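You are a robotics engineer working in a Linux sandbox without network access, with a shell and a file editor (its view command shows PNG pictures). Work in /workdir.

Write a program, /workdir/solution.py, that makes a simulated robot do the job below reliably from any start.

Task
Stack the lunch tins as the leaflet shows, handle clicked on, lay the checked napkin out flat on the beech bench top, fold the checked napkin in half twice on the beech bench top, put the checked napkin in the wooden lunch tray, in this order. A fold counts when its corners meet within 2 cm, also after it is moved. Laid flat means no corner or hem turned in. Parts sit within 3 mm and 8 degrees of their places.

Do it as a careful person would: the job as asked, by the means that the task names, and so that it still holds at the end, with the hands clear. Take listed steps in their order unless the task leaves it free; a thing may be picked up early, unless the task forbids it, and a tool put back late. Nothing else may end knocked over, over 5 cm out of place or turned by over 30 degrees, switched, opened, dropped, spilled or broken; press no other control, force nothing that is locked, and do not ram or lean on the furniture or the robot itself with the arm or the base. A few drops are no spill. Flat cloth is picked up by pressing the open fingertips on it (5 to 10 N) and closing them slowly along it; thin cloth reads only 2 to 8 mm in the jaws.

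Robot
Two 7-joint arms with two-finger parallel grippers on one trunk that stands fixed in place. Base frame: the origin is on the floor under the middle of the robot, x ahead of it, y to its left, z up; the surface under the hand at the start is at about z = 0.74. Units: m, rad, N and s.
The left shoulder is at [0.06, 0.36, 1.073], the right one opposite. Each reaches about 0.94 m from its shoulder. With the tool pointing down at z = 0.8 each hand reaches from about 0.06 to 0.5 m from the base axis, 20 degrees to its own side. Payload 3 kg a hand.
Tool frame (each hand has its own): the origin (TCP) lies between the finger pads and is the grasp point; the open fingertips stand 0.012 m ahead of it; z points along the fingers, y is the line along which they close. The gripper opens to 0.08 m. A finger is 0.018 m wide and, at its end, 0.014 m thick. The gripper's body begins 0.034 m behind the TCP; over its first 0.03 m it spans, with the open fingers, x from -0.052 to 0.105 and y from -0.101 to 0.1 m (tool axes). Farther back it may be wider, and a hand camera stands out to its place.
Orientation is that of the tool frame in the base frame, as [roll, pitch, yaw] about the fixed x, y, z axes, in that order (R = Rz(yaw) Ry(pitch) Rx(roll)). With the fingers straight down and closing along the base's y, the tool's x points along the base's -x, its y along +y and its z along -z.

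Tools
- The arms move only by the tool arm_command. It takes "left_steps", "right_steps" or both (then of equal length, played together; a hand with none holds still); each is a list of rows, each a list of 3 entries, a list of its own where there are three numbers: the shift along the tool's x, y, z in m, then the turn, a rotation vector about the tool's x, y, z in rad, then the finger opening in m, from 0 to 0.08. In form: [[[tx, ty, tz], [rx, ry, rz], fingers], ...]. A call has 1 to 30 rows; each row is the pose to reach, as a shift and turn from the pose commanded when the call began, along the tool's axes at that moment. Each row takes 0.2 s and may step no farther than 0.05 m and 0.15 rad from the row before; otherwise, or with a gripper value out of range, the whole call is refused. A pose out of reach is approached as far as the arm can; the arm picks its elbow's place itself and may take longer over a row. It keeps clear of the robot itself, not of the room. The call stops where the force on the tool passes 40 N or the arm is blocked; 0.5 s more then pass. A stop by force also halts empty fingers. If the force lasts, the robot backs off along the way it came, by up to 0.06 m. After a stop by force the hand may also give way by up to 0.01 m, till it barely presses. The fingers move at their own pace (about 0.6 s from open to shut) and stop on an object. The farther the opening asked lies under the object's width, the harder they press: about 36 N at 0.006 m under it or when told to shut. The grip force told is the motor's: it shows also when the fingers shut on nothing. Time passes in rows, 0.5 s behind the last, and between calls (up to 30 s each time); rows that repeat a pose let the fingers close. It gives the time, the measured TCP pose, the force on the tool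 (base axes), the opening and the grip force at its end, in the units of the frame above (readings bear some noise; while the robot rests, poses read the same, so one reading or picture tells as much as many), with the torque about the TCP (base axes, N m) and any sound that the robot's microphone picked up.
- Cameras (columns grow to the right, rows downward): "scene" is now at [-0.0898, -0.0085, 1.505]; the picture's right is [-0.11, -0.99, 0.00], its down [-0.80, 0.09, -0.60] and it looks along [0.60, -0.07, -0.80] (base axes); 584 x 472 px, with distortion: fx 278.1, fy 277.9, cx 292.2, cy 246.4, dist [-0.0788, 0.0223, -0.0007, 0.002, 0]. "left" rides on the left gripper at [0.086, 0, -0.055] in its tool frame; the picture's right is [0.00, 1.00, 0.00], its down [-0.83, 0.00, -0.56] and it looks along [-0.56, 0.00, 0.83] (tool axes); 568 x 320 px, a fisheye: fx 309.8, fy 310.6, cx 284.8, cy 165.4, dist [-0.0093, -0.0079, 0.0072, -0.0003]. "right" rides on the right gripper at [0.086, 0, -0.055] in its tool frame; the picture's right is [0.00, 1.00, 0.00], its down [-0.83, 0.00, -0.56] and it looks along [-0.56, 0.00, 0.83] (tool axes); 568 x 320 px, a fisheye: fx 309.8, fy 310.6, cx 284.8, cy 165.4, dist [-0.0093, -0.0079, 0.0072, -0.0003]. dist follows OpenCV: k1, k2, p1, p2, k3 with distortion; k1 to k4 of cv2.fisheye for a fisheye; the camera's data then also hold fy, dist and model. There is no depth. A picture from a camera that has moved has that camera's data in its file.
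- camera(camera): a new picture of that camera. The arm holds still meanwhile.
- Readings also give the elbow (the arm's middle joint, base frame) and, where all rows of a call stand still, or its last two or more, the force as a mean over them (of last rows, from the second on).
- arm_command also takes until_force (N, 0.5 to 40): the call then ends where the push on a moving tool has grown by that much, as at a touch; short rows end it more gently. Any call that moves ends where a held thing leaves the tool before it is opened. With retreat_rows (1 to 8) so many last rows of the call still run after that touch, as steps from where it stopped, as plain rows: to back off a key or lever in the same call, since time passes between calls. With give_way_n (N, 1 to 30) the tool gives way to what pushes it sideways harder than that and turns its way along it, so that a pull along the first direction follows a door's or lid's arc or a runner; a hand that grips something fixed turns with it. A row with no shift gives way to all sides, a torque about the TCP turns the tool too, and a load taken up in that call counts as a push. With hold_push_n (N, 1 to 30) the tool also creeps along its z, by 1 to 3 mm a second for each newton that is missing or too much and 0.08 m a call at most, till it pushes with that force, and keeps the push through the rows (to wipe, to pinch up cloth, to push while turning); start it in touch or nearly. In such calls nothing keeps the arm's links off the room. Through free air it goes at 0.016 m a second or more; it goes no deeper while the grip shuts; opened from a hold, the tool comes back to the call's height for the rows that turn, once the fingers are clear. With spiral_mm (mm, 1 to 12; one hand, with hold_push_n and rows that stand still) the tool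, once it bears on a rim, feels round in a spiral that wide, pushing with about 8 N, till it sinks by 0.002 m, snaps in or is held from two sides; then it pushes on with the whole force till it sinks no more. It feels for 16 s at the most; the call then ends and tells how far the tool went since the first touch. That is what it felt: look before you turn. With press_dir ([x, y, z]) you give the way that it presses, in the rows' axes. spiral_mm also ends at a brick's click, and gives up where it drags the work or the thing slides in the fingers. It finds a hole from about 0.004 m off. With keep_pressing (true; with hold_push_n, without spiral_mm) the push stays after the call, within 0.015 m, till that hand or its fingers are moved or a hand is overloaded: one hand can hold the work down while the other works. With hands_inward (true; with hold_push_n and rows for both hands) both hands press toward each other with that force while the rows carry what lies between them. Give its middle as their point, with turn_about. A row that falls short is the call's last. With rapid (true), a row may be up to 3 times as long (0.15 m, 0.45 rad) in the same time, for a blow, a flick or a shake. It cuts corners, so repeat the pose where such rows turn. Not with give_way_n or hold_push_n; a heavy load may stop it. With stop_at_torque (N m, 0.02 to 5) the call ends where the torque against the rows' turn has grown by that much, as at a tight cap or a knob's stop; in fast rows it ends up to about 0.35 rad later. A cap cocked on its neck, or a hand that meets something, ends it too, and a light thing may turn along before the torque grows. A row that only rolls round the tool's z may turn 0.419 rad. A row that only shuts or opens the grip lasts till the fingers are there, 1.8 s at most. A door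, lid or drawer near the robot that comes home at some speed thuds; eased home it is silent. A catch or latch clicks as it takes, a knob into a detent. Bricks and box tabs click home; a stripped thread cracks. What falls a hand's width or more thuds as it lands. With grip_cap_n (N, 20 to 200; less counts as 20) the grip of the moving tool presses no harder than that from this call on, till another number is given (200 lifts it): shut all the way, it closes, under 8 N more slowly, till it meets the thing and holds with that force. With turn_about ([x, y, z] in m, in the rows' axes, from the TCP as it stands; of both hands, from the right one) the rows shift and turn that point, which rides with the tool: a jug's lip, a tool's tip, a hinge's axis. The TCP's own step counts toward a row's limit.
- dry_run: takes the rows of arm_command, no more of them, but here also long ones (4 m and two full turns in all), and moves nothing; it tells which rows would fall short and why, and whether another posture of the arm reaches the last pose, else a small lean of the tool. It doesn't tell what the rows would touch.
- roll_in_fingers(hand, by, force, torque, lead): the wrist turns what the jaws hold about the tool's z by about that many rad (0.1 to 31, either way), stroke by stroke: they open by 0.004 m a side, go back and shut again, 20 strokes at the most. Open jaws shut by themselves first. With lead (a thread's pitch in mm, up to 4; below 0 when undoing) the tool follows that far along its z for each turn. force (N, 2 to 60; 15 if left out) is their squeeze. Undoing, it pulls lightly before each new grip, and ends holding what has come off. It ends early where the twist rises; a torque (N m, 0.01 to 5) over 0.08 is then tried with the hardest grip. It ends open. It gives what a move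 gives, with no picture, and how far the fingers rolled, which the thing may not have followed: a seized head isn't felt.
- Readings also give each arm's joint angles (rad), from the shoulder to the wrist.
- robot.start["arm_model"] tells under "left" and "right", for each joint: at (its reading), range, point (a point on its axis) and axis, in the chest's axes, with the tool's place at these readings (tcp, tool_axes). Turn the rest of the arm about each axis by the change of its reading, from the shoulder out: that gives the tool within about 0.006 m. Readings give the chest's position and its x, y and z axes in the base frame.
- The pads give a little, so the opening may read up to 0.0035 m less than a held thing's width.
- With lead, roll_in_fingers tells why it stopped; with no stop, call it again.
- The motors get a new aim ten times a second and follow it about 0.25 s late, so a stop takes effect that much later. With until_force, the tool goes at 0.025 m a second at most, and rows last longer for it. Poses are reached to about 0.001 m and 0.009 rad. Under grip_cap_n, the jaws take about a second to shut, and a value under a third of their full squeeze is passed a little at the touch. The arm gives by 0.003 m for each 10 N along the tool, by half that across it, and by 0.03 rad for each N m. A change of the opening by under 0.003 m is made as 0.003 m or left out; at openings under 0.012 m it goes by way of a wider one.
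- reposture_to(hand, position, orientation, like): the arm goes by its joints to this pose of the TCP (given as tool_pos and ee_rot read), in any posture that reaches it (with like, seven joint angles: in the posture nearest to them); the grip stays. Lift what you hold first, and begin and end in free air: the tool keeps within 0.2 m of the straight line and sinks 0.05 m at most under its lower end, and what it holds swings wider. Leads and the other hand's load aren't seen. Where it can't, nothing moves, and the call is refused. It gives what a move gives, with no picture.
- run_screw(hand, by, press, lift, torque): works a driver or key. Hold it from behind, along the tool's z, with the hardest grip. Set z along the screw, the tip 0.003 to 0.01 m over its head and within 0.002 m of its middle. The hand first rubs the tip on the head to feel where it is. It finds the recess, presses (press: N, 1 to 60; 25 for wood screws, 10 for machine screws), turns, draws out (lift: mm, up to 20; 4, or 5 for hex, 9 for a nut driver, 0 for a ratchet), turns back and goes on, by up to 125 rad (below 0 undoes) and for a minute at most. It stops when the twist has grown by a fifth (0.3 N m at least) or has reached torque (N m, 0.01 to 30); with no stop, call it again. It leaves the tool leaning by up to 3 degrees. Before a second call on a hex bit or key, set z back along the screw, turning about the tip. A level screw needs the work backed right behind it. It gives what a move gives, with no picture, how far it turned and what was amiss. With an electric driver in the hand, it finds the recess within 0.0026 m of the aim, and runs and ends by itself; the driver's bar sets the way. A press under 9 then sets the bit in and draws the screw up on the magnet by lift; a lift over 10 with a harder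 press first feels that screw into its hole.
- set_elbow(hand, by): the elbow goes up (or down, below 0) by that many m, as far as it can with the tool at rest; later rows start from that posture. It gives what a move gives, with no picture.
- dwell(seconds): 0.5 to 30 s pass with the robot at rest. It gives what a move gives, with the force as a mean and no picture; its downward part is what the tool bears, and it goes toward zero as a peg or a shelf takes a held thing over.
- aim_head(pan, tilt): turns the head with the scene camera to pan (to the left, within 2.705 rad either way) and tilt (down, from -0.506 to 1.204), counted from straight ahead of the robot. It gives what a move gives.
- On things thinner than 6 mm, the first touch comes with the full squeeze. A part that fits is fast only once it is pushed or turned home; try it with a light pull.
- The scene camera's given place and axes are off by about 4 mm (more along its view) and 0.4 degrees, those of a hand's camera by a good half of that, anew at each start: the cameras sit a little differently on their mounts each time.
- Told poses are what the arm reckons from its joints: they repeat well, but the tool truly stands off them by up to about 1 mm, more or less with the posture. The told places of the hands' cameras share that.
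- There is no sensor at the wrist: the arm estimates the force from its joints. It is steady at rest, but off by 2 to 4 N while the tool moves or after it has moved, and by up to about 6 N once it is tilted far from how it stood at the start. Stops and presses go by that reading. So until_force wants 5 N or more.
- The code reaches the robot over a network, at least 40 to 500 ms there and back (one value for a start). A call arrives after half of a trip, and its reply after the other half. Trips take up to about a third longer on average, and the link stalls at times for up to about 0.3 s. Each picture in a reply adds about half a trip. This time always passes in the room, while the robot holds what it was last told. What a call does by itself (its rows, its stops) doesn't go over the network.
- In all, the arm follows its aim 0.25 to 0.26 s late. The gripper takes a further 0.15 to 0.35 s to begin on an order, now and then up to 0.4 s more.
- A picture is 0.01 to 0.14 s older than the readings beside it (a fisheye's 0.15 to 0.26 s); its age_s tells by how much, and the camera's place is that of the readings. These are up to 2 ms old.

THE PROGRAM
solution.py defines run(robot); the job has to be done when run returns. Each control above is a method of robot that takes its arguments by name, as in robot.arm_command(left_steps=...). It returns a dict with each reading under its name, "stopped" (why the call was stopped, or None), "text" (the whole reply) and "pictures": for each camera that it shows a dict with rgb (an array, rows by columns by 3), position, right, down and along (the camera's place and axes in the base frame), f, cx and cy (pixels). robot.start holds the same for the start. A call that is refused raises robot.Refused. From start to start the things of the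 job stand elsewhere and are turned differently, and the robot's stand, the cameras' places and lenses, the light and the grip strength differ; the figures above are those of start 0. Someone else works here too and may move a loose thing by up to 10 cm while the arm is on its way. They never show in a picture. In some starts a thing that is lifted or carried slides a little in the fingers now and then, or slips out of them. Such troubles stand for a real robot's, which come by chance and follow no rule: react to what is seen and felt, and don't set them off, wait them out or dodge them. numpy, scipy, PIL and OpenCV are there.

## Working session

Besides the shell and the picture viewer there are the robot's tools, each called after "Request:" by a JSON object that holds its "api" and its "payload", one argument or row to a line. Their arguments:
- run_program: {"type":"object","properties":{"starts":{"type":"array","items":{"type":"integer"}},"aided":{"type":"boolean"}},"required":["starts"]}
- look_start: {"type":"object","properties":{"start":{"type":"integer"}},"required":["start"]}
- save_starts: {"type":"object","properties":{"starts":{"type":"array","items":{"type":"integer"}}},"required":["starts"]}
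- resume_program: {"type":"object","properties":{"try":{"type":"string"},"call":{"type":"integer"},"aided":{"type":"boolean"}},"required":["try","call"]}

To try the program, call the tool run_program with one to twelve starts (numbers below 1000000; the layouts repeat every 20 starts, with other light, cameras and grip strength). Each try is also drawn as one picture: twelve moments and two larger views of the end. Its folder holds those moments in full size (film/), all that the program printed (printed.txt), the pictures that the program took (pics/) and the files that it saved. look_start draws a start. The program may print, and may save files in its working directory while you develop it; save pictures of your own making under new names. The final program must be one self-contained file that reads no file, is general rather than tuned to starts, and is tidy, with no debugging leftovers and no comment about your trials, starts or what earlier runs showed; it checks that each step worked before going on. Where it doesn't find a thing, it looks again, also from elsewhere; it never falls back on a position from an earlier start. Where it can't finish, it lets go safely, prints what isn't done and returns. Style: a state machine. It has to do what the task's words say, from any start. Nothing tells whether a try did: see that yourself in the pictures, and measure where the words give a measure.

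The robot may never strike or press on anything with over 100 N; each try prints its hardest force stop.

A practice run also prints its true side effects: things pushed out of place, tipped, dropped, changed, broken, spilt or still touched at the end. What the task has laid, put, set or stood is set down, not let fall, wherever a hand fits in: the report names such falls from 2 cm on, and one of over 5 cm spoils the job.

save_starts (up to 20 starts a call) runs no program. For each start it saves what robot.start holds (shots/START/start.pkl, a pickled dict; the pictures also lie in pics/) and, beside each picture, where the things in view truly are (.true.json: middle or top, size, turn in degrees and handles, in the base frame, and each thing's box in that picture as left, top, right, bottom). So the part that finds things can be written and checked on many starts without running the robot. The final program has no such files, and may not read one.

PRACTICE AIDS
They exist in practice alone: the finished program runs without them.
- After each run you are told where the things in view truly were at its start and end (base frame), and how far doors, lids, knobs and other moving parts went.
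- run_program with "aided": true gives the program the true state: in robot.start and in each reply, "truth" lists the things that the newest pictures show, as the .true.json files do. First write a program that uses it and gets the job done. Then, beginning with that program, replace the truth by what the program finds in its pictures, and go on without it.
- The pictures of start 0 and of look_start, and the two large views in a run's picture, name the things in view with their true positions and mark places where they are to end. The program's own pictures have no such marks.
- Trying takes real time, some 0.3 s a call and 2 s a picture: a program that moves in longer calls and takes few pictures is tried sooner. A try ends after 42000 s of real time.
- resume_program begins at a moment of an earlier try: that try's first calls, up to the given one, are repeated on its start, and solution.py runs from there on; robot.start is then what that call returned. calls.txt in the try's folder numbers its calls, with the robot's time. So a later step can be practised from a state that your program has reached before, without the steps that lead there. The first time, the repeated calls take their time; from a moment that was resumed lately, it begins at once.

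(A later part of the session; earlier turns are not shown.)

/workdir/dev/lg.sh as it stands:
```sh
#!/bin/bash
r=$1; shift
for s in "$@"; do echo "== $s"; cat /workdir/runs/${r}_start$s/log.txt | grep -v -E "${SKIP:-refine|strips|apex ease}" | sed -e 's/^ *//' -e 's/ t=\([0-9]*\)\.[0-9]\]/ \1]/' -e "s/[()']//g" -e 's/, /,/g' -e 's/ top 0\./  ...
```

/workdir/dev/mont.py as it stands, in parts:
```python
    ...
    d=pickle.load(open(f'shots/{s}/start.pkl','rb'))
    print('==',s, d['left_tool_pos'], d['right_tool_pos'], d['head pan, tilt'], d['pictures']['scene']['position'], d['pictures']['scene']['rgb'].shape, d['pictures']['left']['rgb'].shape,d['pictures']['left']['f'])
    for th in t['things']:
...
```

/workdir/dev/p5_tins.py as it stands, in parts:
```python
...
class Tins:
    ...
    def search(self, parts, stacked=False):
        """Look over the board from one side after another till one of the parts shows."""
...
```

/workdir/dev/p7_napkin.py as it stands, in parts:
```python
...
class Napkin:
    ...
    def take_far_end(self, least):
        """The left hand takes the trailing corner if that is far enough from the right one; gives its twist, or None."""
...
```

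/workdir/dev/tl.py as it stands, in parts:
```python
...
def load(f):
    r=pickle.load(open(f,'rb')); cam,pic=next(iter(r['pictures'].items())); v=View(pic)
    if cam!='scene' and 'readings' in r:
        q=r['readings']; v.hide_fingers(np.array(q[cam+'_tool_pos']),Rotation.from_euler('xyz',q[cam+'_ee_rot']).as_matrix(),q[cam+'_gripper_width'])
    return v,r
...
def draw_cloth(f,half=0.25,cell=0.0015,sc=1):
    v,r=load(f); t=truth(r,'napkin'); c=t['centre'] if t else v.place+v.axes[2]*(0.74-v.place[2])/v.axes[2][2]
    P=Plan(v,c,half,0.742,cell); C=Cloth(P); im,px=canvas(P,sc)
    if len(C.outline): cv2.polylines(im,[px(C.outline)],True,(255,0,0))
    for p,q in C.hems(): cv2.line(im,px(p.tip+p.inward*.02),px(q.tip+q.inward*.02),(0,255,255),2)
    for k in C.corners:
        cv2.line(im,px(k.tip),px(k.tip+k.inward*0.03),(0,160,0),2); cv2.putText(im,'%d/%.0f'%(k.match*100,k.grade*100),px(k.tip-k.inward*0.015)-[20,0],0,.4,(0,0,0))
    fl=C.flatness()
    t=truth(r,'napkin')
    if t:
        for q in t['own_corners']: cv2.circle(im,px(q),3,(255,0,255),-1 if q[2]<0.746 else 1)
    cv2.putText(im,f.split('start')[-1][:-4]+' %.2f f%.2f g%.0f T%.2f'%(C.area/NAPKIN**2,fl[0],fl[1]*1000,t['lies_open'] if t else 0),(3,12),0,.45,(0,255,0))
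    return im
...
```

View /workdir/dev/a.png

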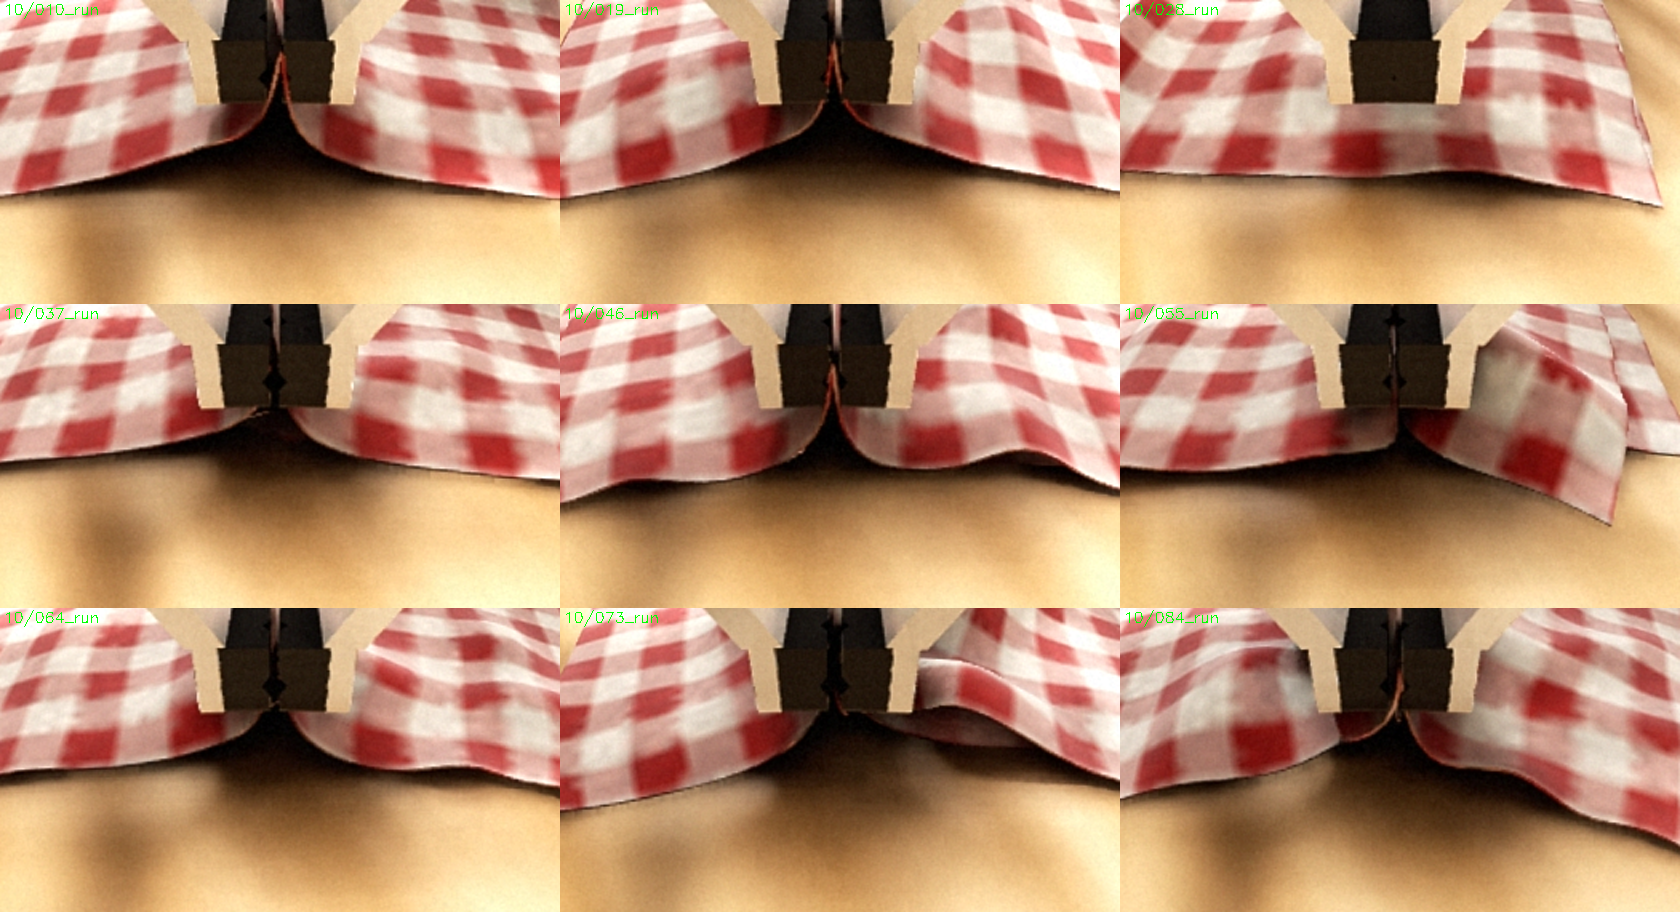

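```bash
cd /workdir; for s in 0 5 9 10 12; do W=120 dev/lg.sh 034 $s | sed -n -e '/==/p' -e '/## flatten/,/## fold_once/p' | grep -v -E 'border|plan|close_look|tray|locate' | sed -e 's/\[\[.*\]\]//' | head -42 | tr '\n' '|' ; echo; echo; done
```

```text
== 0|## flatten 150.6|[90 154] flatten open 0.20 ^825  P54,116|flat? 0.1967 0.0 0.352 0|[96 t=167] press [r,2.2,13.3,8]|[101 177] take_far_end open 0.47 ^871  P59,173|span 0.4042 0.9291 0.7854|[105 t=186] press [l,1.9,13.8,9]|[112 199] take_apex open 0.51 ^790  P43,282|[116 t=208] press [l,2.2,14.0,7]|[123 221] flatten open 0.98 ^754 |flat? 0.9888 0.8818 0.0107 4|## fold_once 221.7|

== 5|## flatten 176.5|[91 180] flatten open 0.20 ^825  P54,116|flat? 0.1984 0.0 0.352 0|[97 t=194] press [r,1.8,13.4,8]|[102 205] take_far_end open 0.33 ^868  P114,141|span 0.39 0.2556 0.0|[106 t=216] press [l,13.4,12.1,8]|[107 t=217] press [l,13.4,12.1,8]|[114 230] take_apex open 0.45 ^785  P73,267|[118 t=239] press [l,1.8,13.7,8]|[125 254] flatten open 0.98 ^754 |flat? 0.9977 0.7853 0.0069 4|## fold_once 254.1|## flatten 322.8|[159 326] flatten open 0.20 ^816  P42,71|flat? 0.1985 0.0 0.352 0|[165 t=341] press [r,2.2,14.8,9]|[170 353] take_far_end open 0.31 ^889  P103,128|span 0.3094 0.987 -0.7854|[176 370] take_diagonal open 0.27 ^797  P43,57|[182 t=383] press [r,2.2,14.1,5]|[187 394] take_far_end open 0.38 ^871  P82,85|span 0.3221 0.5563 -0.7854|[193 409] take_diagonal open 0.49 ^774  P54,91|[199 t=424] press [r,1.9,15.3,8]|[204 435] take_far_end open 0.37 ^870  P155,199|span 0.4103 0.9848 0.7854|[208 t=444] press [l,2.1,13.3,8]|[215 458] take_apex open 0.49 ^789  P181,188|[219 t=467] press [l,1.9,13.1,8]|[226 483] flatten open 0.98 ^755 |flat? 1.0004 0.7537 0.0117 4|## fold_once 483.6|## flatten 548.7|[260 552] flatten open 0.18 ^814  S105|flat?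 0.181 0.0 0.352 0|[266 t=566] press [r,5.0,14.2,8]|[276 t=588] press [r,2.2,15.9,8]|[281 599] take_far_end open 0.14 ^884  S71|

== 9|## flatten 135.6|[78 139] flatten open 0.20 ^825  P54,116|flat? 0.2071 0.0 0.352 0|[84 t=153] press [r,2.5,13.7,7]|[89 164] take_far_end open 0.30 ^870  P98,185|span 0.3646 0.5641 0.7854|[95 179] take_diagonal open 0.36 ^787  P57,176|[101 t=192] press [r,13.3,12.9,6]|[102 t=193] press [r,13.0,13.1,4]|[103 194] stopped in row 2 right hand: the held thing left the tool; the commanded pose is now the|[112 t=208] press [r,1.6,13.5,9]|[117 218] take_far_end open 0.29 ^870  P51,56|span 0.3413 0.5365 -0.7854|[123 234] take_diagonal open 0.29 ^798  P55,58|[129 t=248] press [r,2.5,13.9,8]|[139 t=264] press [r,1.6,14.9,6]|[144 274] take_far_end open 0.41 ^871  P110,150|span 0.3684 0.9207 0.7854|[147 279] stopped in row 3 left hand: the force on the tool passed its limit at 40 N the readings|TROUBLE stopped in row 3 left hand: the force on the tool passed its limit at 40 N the readings are from  []|## flatten 296.2|[156 299] flatten open 0.26 ^805  P27,74|flat? 0.2541 0.0 0.352 0|[162 t=313] press [r,1.9,14.8,8]|[167 323] take_far_end open 0.27 ^867  P30,101|span 0.2597 0.2833 0.0|[173 339] take_diagonal open 0.39 ^776  P116,127|[179 t=355] press [r,1.8,13.3,8]|[184 366] take_far_end open 0.37 ^871  P92,214|span 0.3982 0.9199 -0.7854|[188 t=375] press [l,1.8,13.8,8]|[195 390] take_apex open 0.44 ^790  P56,255|[199 t=398] press [l,2.1,13.6,8]|[206 417] flatten open 0.97 ^760 |flat? 0.9767 0.2689 0.0165 2|[213 t=430] press [r,1.8,13.2,7]|[216 t=436] press [l,1.9,13.7,8]|[223 453] flatten open 0.98 ^757 |flat? 0.9946 0.7778 0.0165 4|[230 t=466] press [r,1.8,13.3,10]|[233 t=472] press [l,1.8,13.6,8]|

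== 10|## flatten 164.8|[92 168] flatten open 0.20 ^825  P54,116|flat? 0.1923 0.0 0.352 0|[98 t=181] press [r,2.2,13.4,13]|[103 191] take_far_end open 0.38 ^869  P78,173|span 0.3623 0.0 0.0|[109 204] take_diagonal open 0.37 ^782  P49,121|[115 t=217] press [r,2.2,13.7,7]|[120 227] take_far_end open 0.31 ^882  P55,79|span 0.3205 0.8162 0.7854|[126 240] take_diagonal open 0.36 ^796  P103,207|[132 t=253] press [r,1.8,13.5,3]|[137 264] take_far_end open 0.34 ^867  P89,107|span 0.3898 0.5994 -0.7854|[141 t=274] press [l,1.8,13.9,8]|[148 288] take_apex open 0.49 ^784  P56,304|[152 t=297] press [l,2.2,13.9,7]|[159 311] flatten open 0.97 ^758 |flat? 0.9797 0.4462 0.0078 4|[166 t=322] press [r,1.8,13.4,8]|[169 t=328] press [l,2.2,13.4,8]|[176 342] flatten open 0.99 ^751 |flat? 1.0062 0.7778 0.0074 4|## fold_once 342.7|## flatten 406.5|[210 410] flatten open 0.22 ^805  P34,40|flat? 0.2232 0.0 0.352 0|[216 t=422] press [r,6.1,16.0,7]|[217 t=423] press [r,6.1,16.0,8]|[222 433] take_far_end open 0.19 ^884  P38,63|span 0.2045 0.8907 0.7854|[228 449] take_diagonal open 0.17 ^810  S109|[234 t=461] press [r,2.2,14.6,6]|[239 471] take_far_end open 0.41 ^876  P93,164|span 0.3821 0.9009 -0.7854|[243 t=481] press [l,2.2,13.4,7]|[250 496] take_apex open 0.48 ^794  P78,260|[254 t=504] press [l,13.7,13.6,10]|[255 t=505] press [l,13.7,13.6,9]|[256 506] stopped in row 2 left hand: the held thing left the tool; the commanded pose is now the |[261 510] take_apex open 0.46 ^794  P84,259|

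== 12|## flatten 189.1|[104 193] flatten open 0.17 ^821  P50,106|flat? 0.158 0.0 0.352 0|[110 t=206] press [r,1.8,14.8,9]|[115 216] take_far_end open 0.39 ^884  P46,204|span 0.3774 0.854 -0.7854|[121 230] take_diagonal open 0.34 ^783  P46,119|[127 t=244] press [r,2.1,15.0,8]|[132 255] take_far_end open 0.28 ^877  P14,138|span 0.3153 0.4998 0.0|[138 272] take_diagonal open 0.36 ^787  P43,143|[144 t=286] press [r,1.7,13.6,8]|[149 297] take_far_end open 0.52 ^869  P34,166|span 0.4025 0.197 0.0|[153 t=307] press [l,2.4,13.3,8]|[160 321] take_apex open 0.46 ^787  P44,277|[164 t=330] press [l,1.5,13.4,8]|[171 344] flatten open 0.69 ^786 |flat? 0.6827 0.0 0.352 1|[178 t=359] press [r,1.8,13.6,7]|[181 t=365] press [l,2.1,12.9,7]|[188 382] flatten open 0.98 ^751 |flat? 0.9741 0.6663 0.012 4|## fold_once 382.4|## flatten 448.3|[222 452] flatten open 0.19 ^795  S115|flat? 0.1891 0.0 0.352 0|[228 t=467] press [r,5.0,14.3,9]|[233 477] take_far_end open 0.14 ^894  P16,40|[239 492] take_diagonal open 0.13 ^826  S119|[245 t=504] press [r,3.2,15.1,8]|[255 t=522] press [r,3.6,17.3,9]|[261 535] take_far_end open 0.11 ^900  P38,60|[267 549] take_diagonal open 0.14 ^807  P34,44|[273 t=562] press [r,2.9,15.1,7]|[283 t=579] press [r,2.8,14.0,10]|[289 591] take_far_end open 0.37 ^873  P52,133|span 0.3725 0.9007 0.7854|[293 t=601] press [l,1.8,13.0,8]|
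```

```bash
cd /workdir; for s in 13 14 15 16 19; do W=120 dev/lg.sh 034 $s | sed -n -e '/==/p' -e '/## flatten/,/## fold_once/p' | grep -v -E 'border|plan|close_look|tray|locate' | sed -e 's/\[\[.*\]\]//' | head -42 | tr '\n' '|' ; echo; echo; done; grep -A1 "## fold_once" runs/034_start16/log.txt; diff <(sed -n '/laying it flat/,/--- folding/p' dev/old_p7_v4b.py) /dev/null | cut -c3- | head -120
```

```text
== 13|## flatten 151.6|[90 155] flatten open 0.20 ^825  P54,116|flat? 0.1938 0.0 0.352 0|[96 t=168] press [r,2.2,13.8,10]|[101 178] take_far_end open 0.40 ^868  P78,165|span 0.3785 0.8138 0.7854|[107 193] take_diagonal open 0.46 ^774  P61,101|[113 t=205] press [r,11.0,13.7,25]|[114 t=206] press [r,11.0,14.1,2]|[124 t=227] press [r,1.9,15.6,4]|[124 226] stopped in row 5 right hand: the force on the tool passed its limit at 48 N the reading|[130 239] take_far_end open 0.24 ^868  P61,103|span 0.2419 -0.1267 0.0|[136 254] take_diagonal open 0.28 ^787  P53,87|[142 t=265] press [r,12.2,14.5,10]|[143 t=266] press [r,11.5,15.0,8]|[148 277] take_far_end open 0.20 ^888  P36,100|[154 292] take_diagonal open 0.24 ^801  P45,61|[159 301] stopped in row 4 right hand: the force on the tool passed its limit at 61 N the reading|TROUBLE stopped in row 4 right hand: the force on the tool passed its limit at 61 N the readings are from []|## flatten 312.0|[166 315] flatten open 0.25 ^797  P44,62|flat? 0.2341 0.0 0.352 0|[172 t=327] press [r,1.9,16.5,9]|[177 337] take_far_end open 0.26 ^887  P46,152|span 0.2767 -0.8223 0.0|[183 352] take_diagonal open 0.28 ^793  P78,82|[189 t=365] press [r,2.4,13.7,7]|[199 t=380] press [r,1.7,15.0,8]|[204 390] take_far_end open 0.38 ^860  P25,201|span 0.3718 0.9563 0.7854|[210 406] take_diagonal open 0.26 ^788  P9,103|[216 t=420] press [r,1.9,12.9,0]|[216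 419] stopped in row 11 right hand: the force on the tool passed its limit at 40 N the readin|[221 431] take_far_end open 0.33 ^887  P50,195|span 0.3801 0.9666 -0.7854|[225 t=444] press [l,1.9,13.3,8]|[232 460] take_apex open 0.53 ^806  P88,189|[236 t=469] press [l,2.4,13.2,7]|[242 475] take_apex open 0.54 ^806  P109,190|[246 t=484] press [l,1.9,14.9,11]|

== 14|## flatten 179.8|[80 184] flatten open 0.20 ^825  P54,116|flat? 0.1953 0.0 0.352 0|[86 t=200] press [r,2.0,14.0,10]|[91 212] take_far_end open 0.37 ^868  P75,151|span 0.3944 0.4357 0.0|[95 t=224] press [l,2.2,13.9,7]|[102 240] take_apex open 0.50 ^787  P41,283|[106 t=251] press [l,2.0,14.0,7]|[113 268] flatten open 0.98 ^755 |flat? 0.9841 0.8376 0.0141 4|[120 t=284] press [r,1.7,13.5,8]|[123 t=291] press [l,1.7,14.0,7]|[130 310] flatten open 0.99 ^752 |flat? 0.9847 0.74 0.0127 4|## fold_once 310.9|

== 15|## flatten 130.2|[78 133] flatten open 0.20 ^825  P54,116|flat? 0.2005 0.0 0.352 0|[84 t=146] press [r,1.6,13.7,7]|[89 156] take_far_end open 0.37 ^867  P169,184|span 0.4179 0.8311 -0.7854|[93 t=164] press [l,1.6,13.4,8]|[100 179] take_apex open 0.44 ^783  P103,242|[104 t=187] press [l,2.0,13.4,8]|[111 201] flatten open 0.97 ^755 |flat? 1.0013 0.8391 0.0243 2|[118 t=211] press [r,15.2,13.7,-1]|[118 211] stopped in row 7 right hand: the force on the tool passed its limit at 81 N the reading|[119 t=213] press [r,1.6,14.0,-2]|[120 213] stopped in row 1 right hand: the force on the tool passed its limit at 49 N the reading|[122 t=218] press [l,0.0,13.3,9]|[128 227] flatten open 0.97 ^753 |flat? 0.9935 0.8973 0.0092 4|## fold_once 227.4|## flatten 292.6|[166 296] flatten open 0.33 ^778  P3,83|flat? 0.325 0.0 0.352 0|[172 t=308] press [r,2.0,14.1,8]|[177 319] take_far_end open 0.31 ^871  P68,204|span 0.4223 0.6308 -0.7854|[181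 t=327] press [l,2.0,13.1,8]|[188 342] take_apex open 0.45 ^791  P97,235|[192 t=350] press [l,2.4,13.2,8]|[198 356] take_apex open 0.44 ^791  P84,234|[202 t=364] press [l,2.0,14.9,8]|[205 369] stopped in row 3 left hand: the force on the tool passed its limit at 45 N the readings|TROUBLE stopped in row 3 left hand: the force on the tool passed its limit at 45 N the readings are from  []|## flatten 385.1|[214 388] flatten open 0.22 ^811  P60,86|flat? 0.2115 0.0 0.352 0|[220 t=400] press [r,1.6,13.6,7]|[226 412] take_far_end open 0.44 ^869  P27,213|span 0.422 0.3235 0.0|[230 t=420] press [l,2.0,12.1,7]|[237 433] take_apex open 0.49 ^786  P11,306|TROUBLE no second corner was caught []|

== 16|## flatten 149.4|[80 153] flatten open 0.18 ^829  P32,103|flat? 0.1823 0.0 0.352 0|[86 t=165] press [r,1.9,13.2,7]|[91 175] take_far_end open 0.40 ^878  P86,190|span 0.4211 0.9117 -0.7854|[95 t=184] press [l,2.2,13.5,8]|[102 197] take_apex open 0.46 ^797  P43,301|[106 t=206] press [l,1.9,14.1,7]|[113 221] flatten open 0.93 ^757 |flat? 0.9618 0.038 0.0157 4|[120 t=233] press [r,1.6,13.3,4]|[123 t=239] press [l,6.7,13.6,8]|[124 t=240] press [l,6.7,13.6,7]|[131 254] flatten open 0.92 ^756 |flat? 0.9444 0.0341 0.006 4|[138 t=267] press [r,2.2,13.2,9]|[141 t=273] press [l,1.9,14.0,7]|[148 289] flatten open 0.87 ^759 |flat? 0.9012 0.0907 0.0137 4|[155 t=302] press [r,1.9,13.3,12]|[158 t=310] press [l,2.2,13.8,10]|[165 324] flatten open 0.92 ^757 |flat? 0.9557 0.0934 0.0071 4|[172 t=337] press [r,2.2,13.6,9]|[175 t=342] press [l,13.2,13.5,7]|[176 t=343] press [l,13.2,13.5,7]|[177 344] stopped in row 2 left hand: the held thing left the tool; the commanded pose is now the |[182 352] flatten open 0.89 ^758 |flat? 0.9165 0.1334 0.0115 2|[188 t=364] press [r,2.2,13.7,2]|[193 375] take_far_end open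 0.59 ^871 |span 0.4073 0.9105 -0.7854|[197 t=385] press [l,1.9,13.8,9]|[204 399] take_apex open 0.56 ^788 |[208 t=407] press [l,2.2,13.4,8]|[215 421] flatten open 0.99 ^753 |flat? 1.0194 0.9585 0.0125 4|## fold_once 421.5|## flatten 469.4|[242 472] flatten open 0.51 ^751  P3,3|

== 19|## flatten 162.0|[83 166] flatten open 0.20 ^825  P54,116|flat? 0.2009 0.0 0.352 0|[89 t=178] press [r,2.2,13.4,8]|[94 188] take_far_end open 0.44 ^873  P79,189|span 0.4102 0.8353 -0.7854|[98 t=197] press [l,1.8,13.7,8]|[105 211] take_apex open 0.44 ^791  P24,278|[109 t=220] press [l,2.0,13.9,9]|[116 234] flatten open 0.47 ^772  P22,305|flat? 0.4642 0.0 0.352 1|[122 t=246] press [r,2.1,13.4,16]|[127 256] take_far_end open 0.46 ^889  P17,210|span 0.4166 0.9635 0.7854|[131 t=266] press [l,1.8,13.3,8]|[138 278] take_apex open 0.48 ^806  P32,277|[142 t=287] press [l,1.8,13.6,8]|[149 301] flatten open 0.97 ^756 |flat? 0.9813 0.8128 0.0128 4|## fold_once 301.7|## flatten 365.3|[183 368] flatten open 0.17 ^814  P19,61|flat? 0.1637 0.0 0.352 0|[189 t=379] press [r,4.5,15.3,8]|[195 393] take_far_end open 0.33 ^868  P122,132|span 0.3198 0.74 0.7854|[201 410] take_diagonal open 0.39 ^783  P81,94|[207 t=422] press [r,2.0,13.6,9]|[212 432] take_far_end open 0.31 ^871  P41,130|span 0.3158 0.0 0.0|[218 447] take_diagonal open 0.34 ^784  P31,32|[224 t=460] press [r,12.7,13.7,8]|[225 t=461] press [r,12.7,13.7,8]|[235 t=476] press [r,2.0,15.5,6]|[240 488] take_far_end open 0.34 ^872  P112,127|span 0.3301 0.3879 0.0|[246 506] take_diagonal open 0.31 ^791  P33,101|[252 t=520] press [r,2.0,13.9,8]|[257 530] take_far_end open 0.38 ^884  P123,153|span 0.3738 0.8814 0.7854|[261 t=540] press [l,2.2,13.4,8]|

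## fold_once 421.5
  plan [0.568, -0.208] 138.5408 1 0.0321
141d0
    # ------------------------------------------------------------ laying it flat

    def suits(self, hand, grip):
        return self.room.ease({hand: grip}) > -0.01 and grip.point[0] > self.room.near + 0.03

    def take_first_corner(self, cloth):
        """The right hand takes a corner, or else any part; gives how its yaw differs from the corner's middle line."""
        corners = [k for k in cloth.corners if self.suits("right", self.corner_grip("right", k, 0.02, 0.05))]
        corners.sort(key=lambda k: 2 * (k.tip[1] - cloth.middle[1]) - k.grade)
        choice = max(self.openings - 1, 0) // 2 % (len(corners) + 1)
        self.openings += 1
        if choice == len(corners):
            grip = Pose(vec(cloth.middle, 0), 0.7 * self.openings % 2, 0.05)
            return 0.0 if self.pinch({"right": grip}) else None
        corner = corners[choice]
        self.arms.travel({"right": self.corner_grip("right", corner, 0.0, OPEN).shifted(z=0.15)}, self.room)
        corner, close = self.close_look("right", corner)
        layered = self.openings % 2 == 0
        for side in sorted((-1, 1), key=lambda s: -close.lies_flat_along(corner, -s)):
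            grip, inward = self.tip_grip("right", corner, side)
            if layered:
                grip, inward = Pose(vec(corner.tip + corner.hem(side) * 0.02 + inward * 0.036, grip.point[2]), grip.yaw, 0.036), None
            if corner.grade > 0.3 and self.suits("right", grip):
                if self.pinch({"right": grip}, inward):
                    return side * np.pi / 4
                self.put_back(["right"])
                break
        return 0.0 if self.pinch({"right": self.corner_grip("right", corner, 0.03, 0.06)}) else None

    def draw_out(self, twist):
        """Let the napkin hang from the right hand and draw it along the bench, so that its far corner comes last."""
        arms = self.arms
        start, end = vec(max(0.42, self.room.near + 0.11), self.site[1] + 0.17), self.site + (0.08, -0.33)
        way = unit(end - start)
        path = [Pose(vec(start + way * along, BENCH_Z + up), bearing(-way) + twist, 0.0).within_reach("right")
                for along, up in ((0.08, 0.45), (0.0, 0.51), (0.07, 0.41), (0.25, 0.35), (0.46, 0.17), (0.53, 0.13))]
        arms.go("right", arms.pose["right"].shifted(z=0.12), *path, leeway=0.05)
        if not self.holds("right"):
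            raise Trouble("the napkin slipped")
        return start + way * 0.14, way

    def far_end(self, near, way):
        """The end of the drawn-out napkin, seen by the left hand."""
        view = viewpoint(vec(near, BENCH_Z), 0.34, bearing(way), 0.45).within_reach("left")
        self.arms.travel({"left": view}, self.room, leeway=0.1)
        cloth = self.glance("left", near, 0.24)
        if not len(cloth.outline):
            raise Trouble("the napkin's far end is not to be seen")
        tip = cloth.outline[np.argmin(cloth.outline @ way)]
        ends = [k for k in cloth.corners if (k.tip - tip) @ way < 0.025 and k.inward @ way > 0.5]
        return max(ends, key=lambda k: k.grade, default=Corner(tip, way, np.pi / 2, 0))

    def take_diagonal(self, twist):
        """Get opposite corners into the hands; the right hand moves to the far end as long as that is too near."""
        arms = self.arms
        for regrasps in range(3):
            near, way = self.draw_out(twist)
            held = arms.pose["right"]
            for attempt in range(3):
                end = self.far_end(near, way)
                grip = self.corner_grip("left", end, 0.03 + 0.006 * attempt, 0.065)
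                span = dist(grip.point, held.point)
                log('  span', span)
                if span < (0.375, 0.35, 0.3)[regrasps] or self.room.ease({"left": grip, "right": held}) < -0.01:
                    break
                if self.pinch({"left": grip}):
                    return twist, span
                self.release(["left"])
            arms.follow({"left": [self.rest], "right": [held.shifted(*-way * 0.13).at_height(0.8)]}, leeway=0.1)
            self.release(["right"])
            grip, twist = self.corner_grip("right", end, 0.03, 0.06), 0.0
            if regrasps == 2 or not self.suits("right", grip) or not self.pinch({"right": grip}):
                break
        raise Trouble("no opposite corners were caught")

    def take_apex(self, lay):
        """The left hand takes the upper point of the triangle; gives the side to which its hem faces."""
        near = lay.middle - lay.way * 0.1
        held = self.arms.pose["right"]
        for attempt in range(3):
            view = viewpoint(vec(near, BENCH_Z), 0.3, bearing(held.point[:2] - near), 0.55).within_reach("left")
            self.arms.travel({"left": view}, self.room, leeway=0.1)
            corners = self.glance("left", near, 0.2).corners
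            if not corners:
                break
            apex = max(corners, key=lambda k: 0.05 * k.grade - k.tip @ lay.way)
            side = max((-1, 1), key=lambda s: apex.hem(s) @ (held.point[:2] - apex.tip))
            grip, inward = self.tip_grip("left", apex, side)
            grip, ease = best([grip, grip.pitched(CLOSE_PITCH)], lambda g: self.room.ease({"left": g, "right": held}))
            if ease < -0.01:
                break
            if self.pinch({"left": grip}, inward) and (attempt or not self.holds("left", TWO_LAYERS)):
                return -side
            self.put_back(["left"])
        raise Trouble("no second corner was caught")

    def open_up(self, cloth):
        """From a heap by way of a triangle to two neighbouring corners."""
        twist = self.take_first_corner(cloth)
        if twist is None:
            raise Trouble("the napkin was not caught")
        twist, span = self.take_diagonal(twist)
        span = min(span + 0.01, 0.43)
        wish = Lay(self.site + (0.006, 0), np.radians(80), -1, span, 0.235, CLOSE_PITCH, drop=0.035, twist=twist)
        lay = self.plan_lay([wish], span - 0.05, 0.1)
        self.lay(lay, ["left"])
        side = self.take_apex(lay)
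        self.spread(side, 0.31, twist - side * np.pi / 4 if twist else 0.0)

    def lay_again(self, cloth):
        """Lay the napkin anew from its neatest hem; tells whether one was within reach."""
        def margin(ends):
            grips = self.edge_grips(*ends)[0]
            left, right = (grips[hand].point[:2] for hand in HANDS)
            return min(self.room.ease(grips), left[1] - right[1] + 0.1, self.room.floor_gap(np.array([left, right])) - 0.02)

        for hem in cloth.hems():
            ends, ease = best((hem, hem[::-1]), margin, 1)
            if ease > -0.008:
```

```bash
cd /workdir/dev; cat tl.py; cat > t_far.py <<'E'
from tl import *
import re
for s in sys.argv[2:]:
    d='/workdir/runs/%s_start%s/'%(sys.argv[1],s); L=open(d+'log.txt').read(); out=[]
    for f in sorted(glob.glob(d+'*take_far_end.pkl')):
        r=pickle.load(open(f,'rb')); n=int(f.split('/')[-1][:3])
        t=next((t for t in r['truth'] if 'napkin' in t['name']),None)
        if not t: continue
        c=np.array(t['own_corners']); p=np.array(r['readings']['right_tool_pos'])
        m=re.search(r'\[%d t=[^\n]*\n *span ([0-9.]+) ([-0-9.]+)'%n,L)
        dd=np.linalg.norm(c-p,axis=1)
        out.append('%d:%s %s w%.1f'%(n,np.int32(np.sort(dd)*1000).tolist(),(m.group(1)[2:5]+'/'+m.group(2)[:4]) if m else '-',r['readings']['right_gripper_width']*1000))
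    print(s,' | '.join(out).replace(', ',','))
E
python3 t_far.py 034 0 5 9 10 12 13 14 15 16 19
```

```text
import sys,pickle,glob,os
src=''.join(open('/workdir/dev/'+f).read() for f in sorted(os.listdir('/workdir/dev')) if f.startswith('p') and f[1].isdigit())
def log(*a): print(np.round(a[-1],2),end=' ')
exec(compile(src,'parts','exec'))
def load(f):
    r=pickle.load(open(f,'rb')); cam,pic=next(iter(r['pictures'].items())); v=View(pic)
    if cam!='scene' and 'readings' in r:
        q=r['readings']; v.hide_fingers(np.array(q[cam+'_tool_pos']),Rotation.from_euler('xyz',q[cam+'_ee_rot']).as_matrix(),q[cam+'_gripper_width'])
    return v,r
def truth(r,key):
    return next((t for t in r.get('truth',[]) if key in t['name']),None)
def canvas(P,sc=1):
    im=P.rgb[::-1,::-1,::-1].astype(np.uint8).copy(); im[~P.seen[::-1,::-1]]//=3
    im=cv2.resize(im,None,fx=sc,fy=sc); n=P.rgb.shape[0]
    return im,lambda xy:np.int32(np.round((n-1-(np.asarray(xy)[...,:2]-P.origin)[...,::-1]/P.cell+0.5)*sc-0.5))
def sheet(ims,cols,out='/workdir/dev/a.png'):
    H=max(i.shape[0] for i in ims); W=max(i.shape[1] for i in ims)
    ims=[cv2.copyMakeBorder(i,0,H-i.shape[0],0,W-i.shape[1],0) for i in ims]
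    while len(ims)%cols: ims.append(ims[0]*0)
    cv2.imwrite(out,np.vstack([np.hstack(ims[i:i+cols]) for i in range(0,len(ims),cols)]))
def draw_cloth(f,half=0.25,cell=0.0015,sc=1):
    v,r=load(f); t=truth(r,'napkin'); c=t['centre'] if t else v.place+v.axes[2]*(0.74-v.place[2])/v.axes[2][2]
    P=Plan(v,c,half,0.742,cell); C=Cloth(P); im,px=canvas(P,sc)
    if len(C.outline): cv2.polylines(im,[px(C.outline)],True,(255,0,0))
    for p,q in C.hems(): cv2.line(im,px(p.tip+p.inward*.02),px(q.tip+q.inward*.02),(0,255,255),2)
    for k in C.corners:
        cv2.line(im,px(k.tip),px(k.tip+k.inward*0.03),(0,160,0),2); cv2.putText(im,'%d/%.0f'%(k.match*100,k.grade*100),px(k.tip-k.inward*0.015)-[20,0],0,.4,(0,0,0))
    fl=C.flatness()
    t=truth(r,'napkin')
    if t:
        for q in t['own_corners']: cv2.circle(im,px(q),3,(255,0,255),-1 if q[2]<0.746 else 1)
    cv2.putText(im,f.split('start')[-1][:-4]+' %.2f f%.2f g%.0f T%.2f'%(C.area/NAPKIN**2,fl[0],fl[1]*1000,t['lies_open'] if t else 0),(3,12),0,.45,(0,255,0))
    return im
def crop(f,key='napkin',half=90,size=334):
    v,r=load(f); t=truth(r,key); cx,cy=np.int32(v.project(t['centre'])) if t else (292,200)
    im=cv2.copyMakeBorder(v.rgb[...,::-1],half,half,half,half,0)[cy:cy+2*half,cx:cx+2*half]
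    im=cv2.resize(im,(size,size),interpolation=cv2.INTER_CUBIC); cv2.putText(im,f.split('start')[-1][:-4],(3,12),0,.45,(0,255,0)); return im
def overlay(v,items,box=None,sc=3):
    im=cv2.resize(v.rgb[...,::-1],None,fx=sc,fy=sc,interpolation=cv2.INTER_CUBIC); allp=[]
    for shape,fr in items:
        pts,ways=fr.place(shape[:,:3]),shape[:,3:6]@fr.axes.T
        sides=np.cross(ways,pts-v.place); sides/=np.linalg.norm(sides,axis=1,keepdims=True); st=(sides@fr.axes[:,2:])**2; sides*=np.sqrt(shape[:,6:7]**2*(1-st)+shape[:,7:]**2*st)/2
        for e in (pts+sides,pts-sides):
            for p in (v.project(e)+0.5)*sc-0.5: cv2.circle(im,np.int32(p*16),16,(0,255,0),-1,cv2.LINE_AA,4); allp.append(p)
    lo=np.int32(np.clip(np.min(allp,0)-15,0,None)); hi=np.int32(np.max(allp,0)+15)
    return np.ascontiguousarray(im[lo[1]:hi[1],lo[0]:hi[0]][::-1,::-1])
def true_frame(r,key,z=None):
    t=truth(r,key); return upright(t['centre'][:2],t['foot_top_z'][1] if z is None else z,np.radians(t['yaw']))
def diff(a,b):
    return np.round((a.point-b.point)*1000,1).tolist(),np.round(np.degrees(Rotation.from_matrix(a.axes@b.axes.T).as_rotvec()),1).tolist()
STAND=(0.02,0.02,0.003,1e-5,1e-5,0.2); HELD=(0.005,0.005,0.005,0.05,0.05,0.05)
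0 101:[14,234,276,430] 404/0.92 w2.2
5 102:[13,269,308,421] 39/0.25 w1.8 | 170:[38,168,247,335] 309/0.98 w2.2 | 187:[56,140,306,355] 322/0.55 w2.2 | 204:[24,223,264,443] 410/0.98 w1.9 | 281:[152,153,162,178] - w2.2
9 89:[14,190,225,381] 364/0.56 w2.2 | 117:[128,145,345,368] 341/0.53 w1.6 | 144:[72,169,249,393] 368/0.92 w1.6 | 167:[120,154,266,283] 259/0.28 w1.9 | 184:[12,207,294,421] 398/0.91 w1.8 | 285:[10,175,217,420] 407/0.65 w1.8
10 103:[17,236,244,382] 362/0.0 w2.2 | 120:[129,147,295,347] 320/0.81 w2.2 | 137:[13,282,315,416] 389/0.59 w1.8 | 222:[63,120,199,229] 204/0.89 w5.8 | 239:[14,178,263,415] 382/0.90 w2.2
12 115:[19,187,214,407] 377/0.85 w2.0 | 132:[137,153,329,340] 315/0.49 w2.1 | 149:[7,240,253,405] 402/0.19 w1.7 | 233:[102,157,188,189] - w4.9 | 261:[42,68,152,190] - w3.5 | 289:[4,257,304,401] 372/0.90 w2.1
13 101:[25,200,247,405] 378/0.81 w1.9 | 130:[91,167,211,240] 241/-0.1 w1.9 | 148:[51,57,152,273] - w4.3 | 177:[55,176,190,321] 276/-0.8 w1.9 | 204:[79,203,221,402] 371/0.95 w1.7 | 221:[66,224,240,408] 380/0.96 w1.9 | 264:[33,161,252,379] 355/0.40 w2.2 | 291:[42,238,250,397] 369/0.93 w1.9
14 91:[14,158,183,421] 394/0.43 w2.0
15 89:[13,178,302,438] 417/0.83 w1.6 | 177:[13,225,254,443] 422/0.63 w2.0 | 226:[12,242,248,450] 422/0.32 w1.6 | 258:[105,159,280,387] 371/0.26 w2.0 | 275:[63,143,288,354] 332/0.37 w1.6 | 292:[30,177,187,352] 351/0.53 w2.0
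16 91:[16,238,281,450] 421/0.91 w1.9 | 193:[14,226,243,441] 407/0.91 w2.2 | 253:[126,129,347,349] 321/0.69 w2.2 | 270:[21,203,250,450] 422/0.90 w1.9
19 94:[18,228,259,436] 410/0.83 w2.2 | 127:[5,205,218,445] 416/0.96 w2.1 | 195:[80,224,231,346] 319/0.74 w2.0 | 212:[130,187,338,349] 315/0.0 w2.0 | 240:[68,211,224,321] 330/0.38 w2.0 | 257:[69,161,256,402] 373/0.88 w2.0
```

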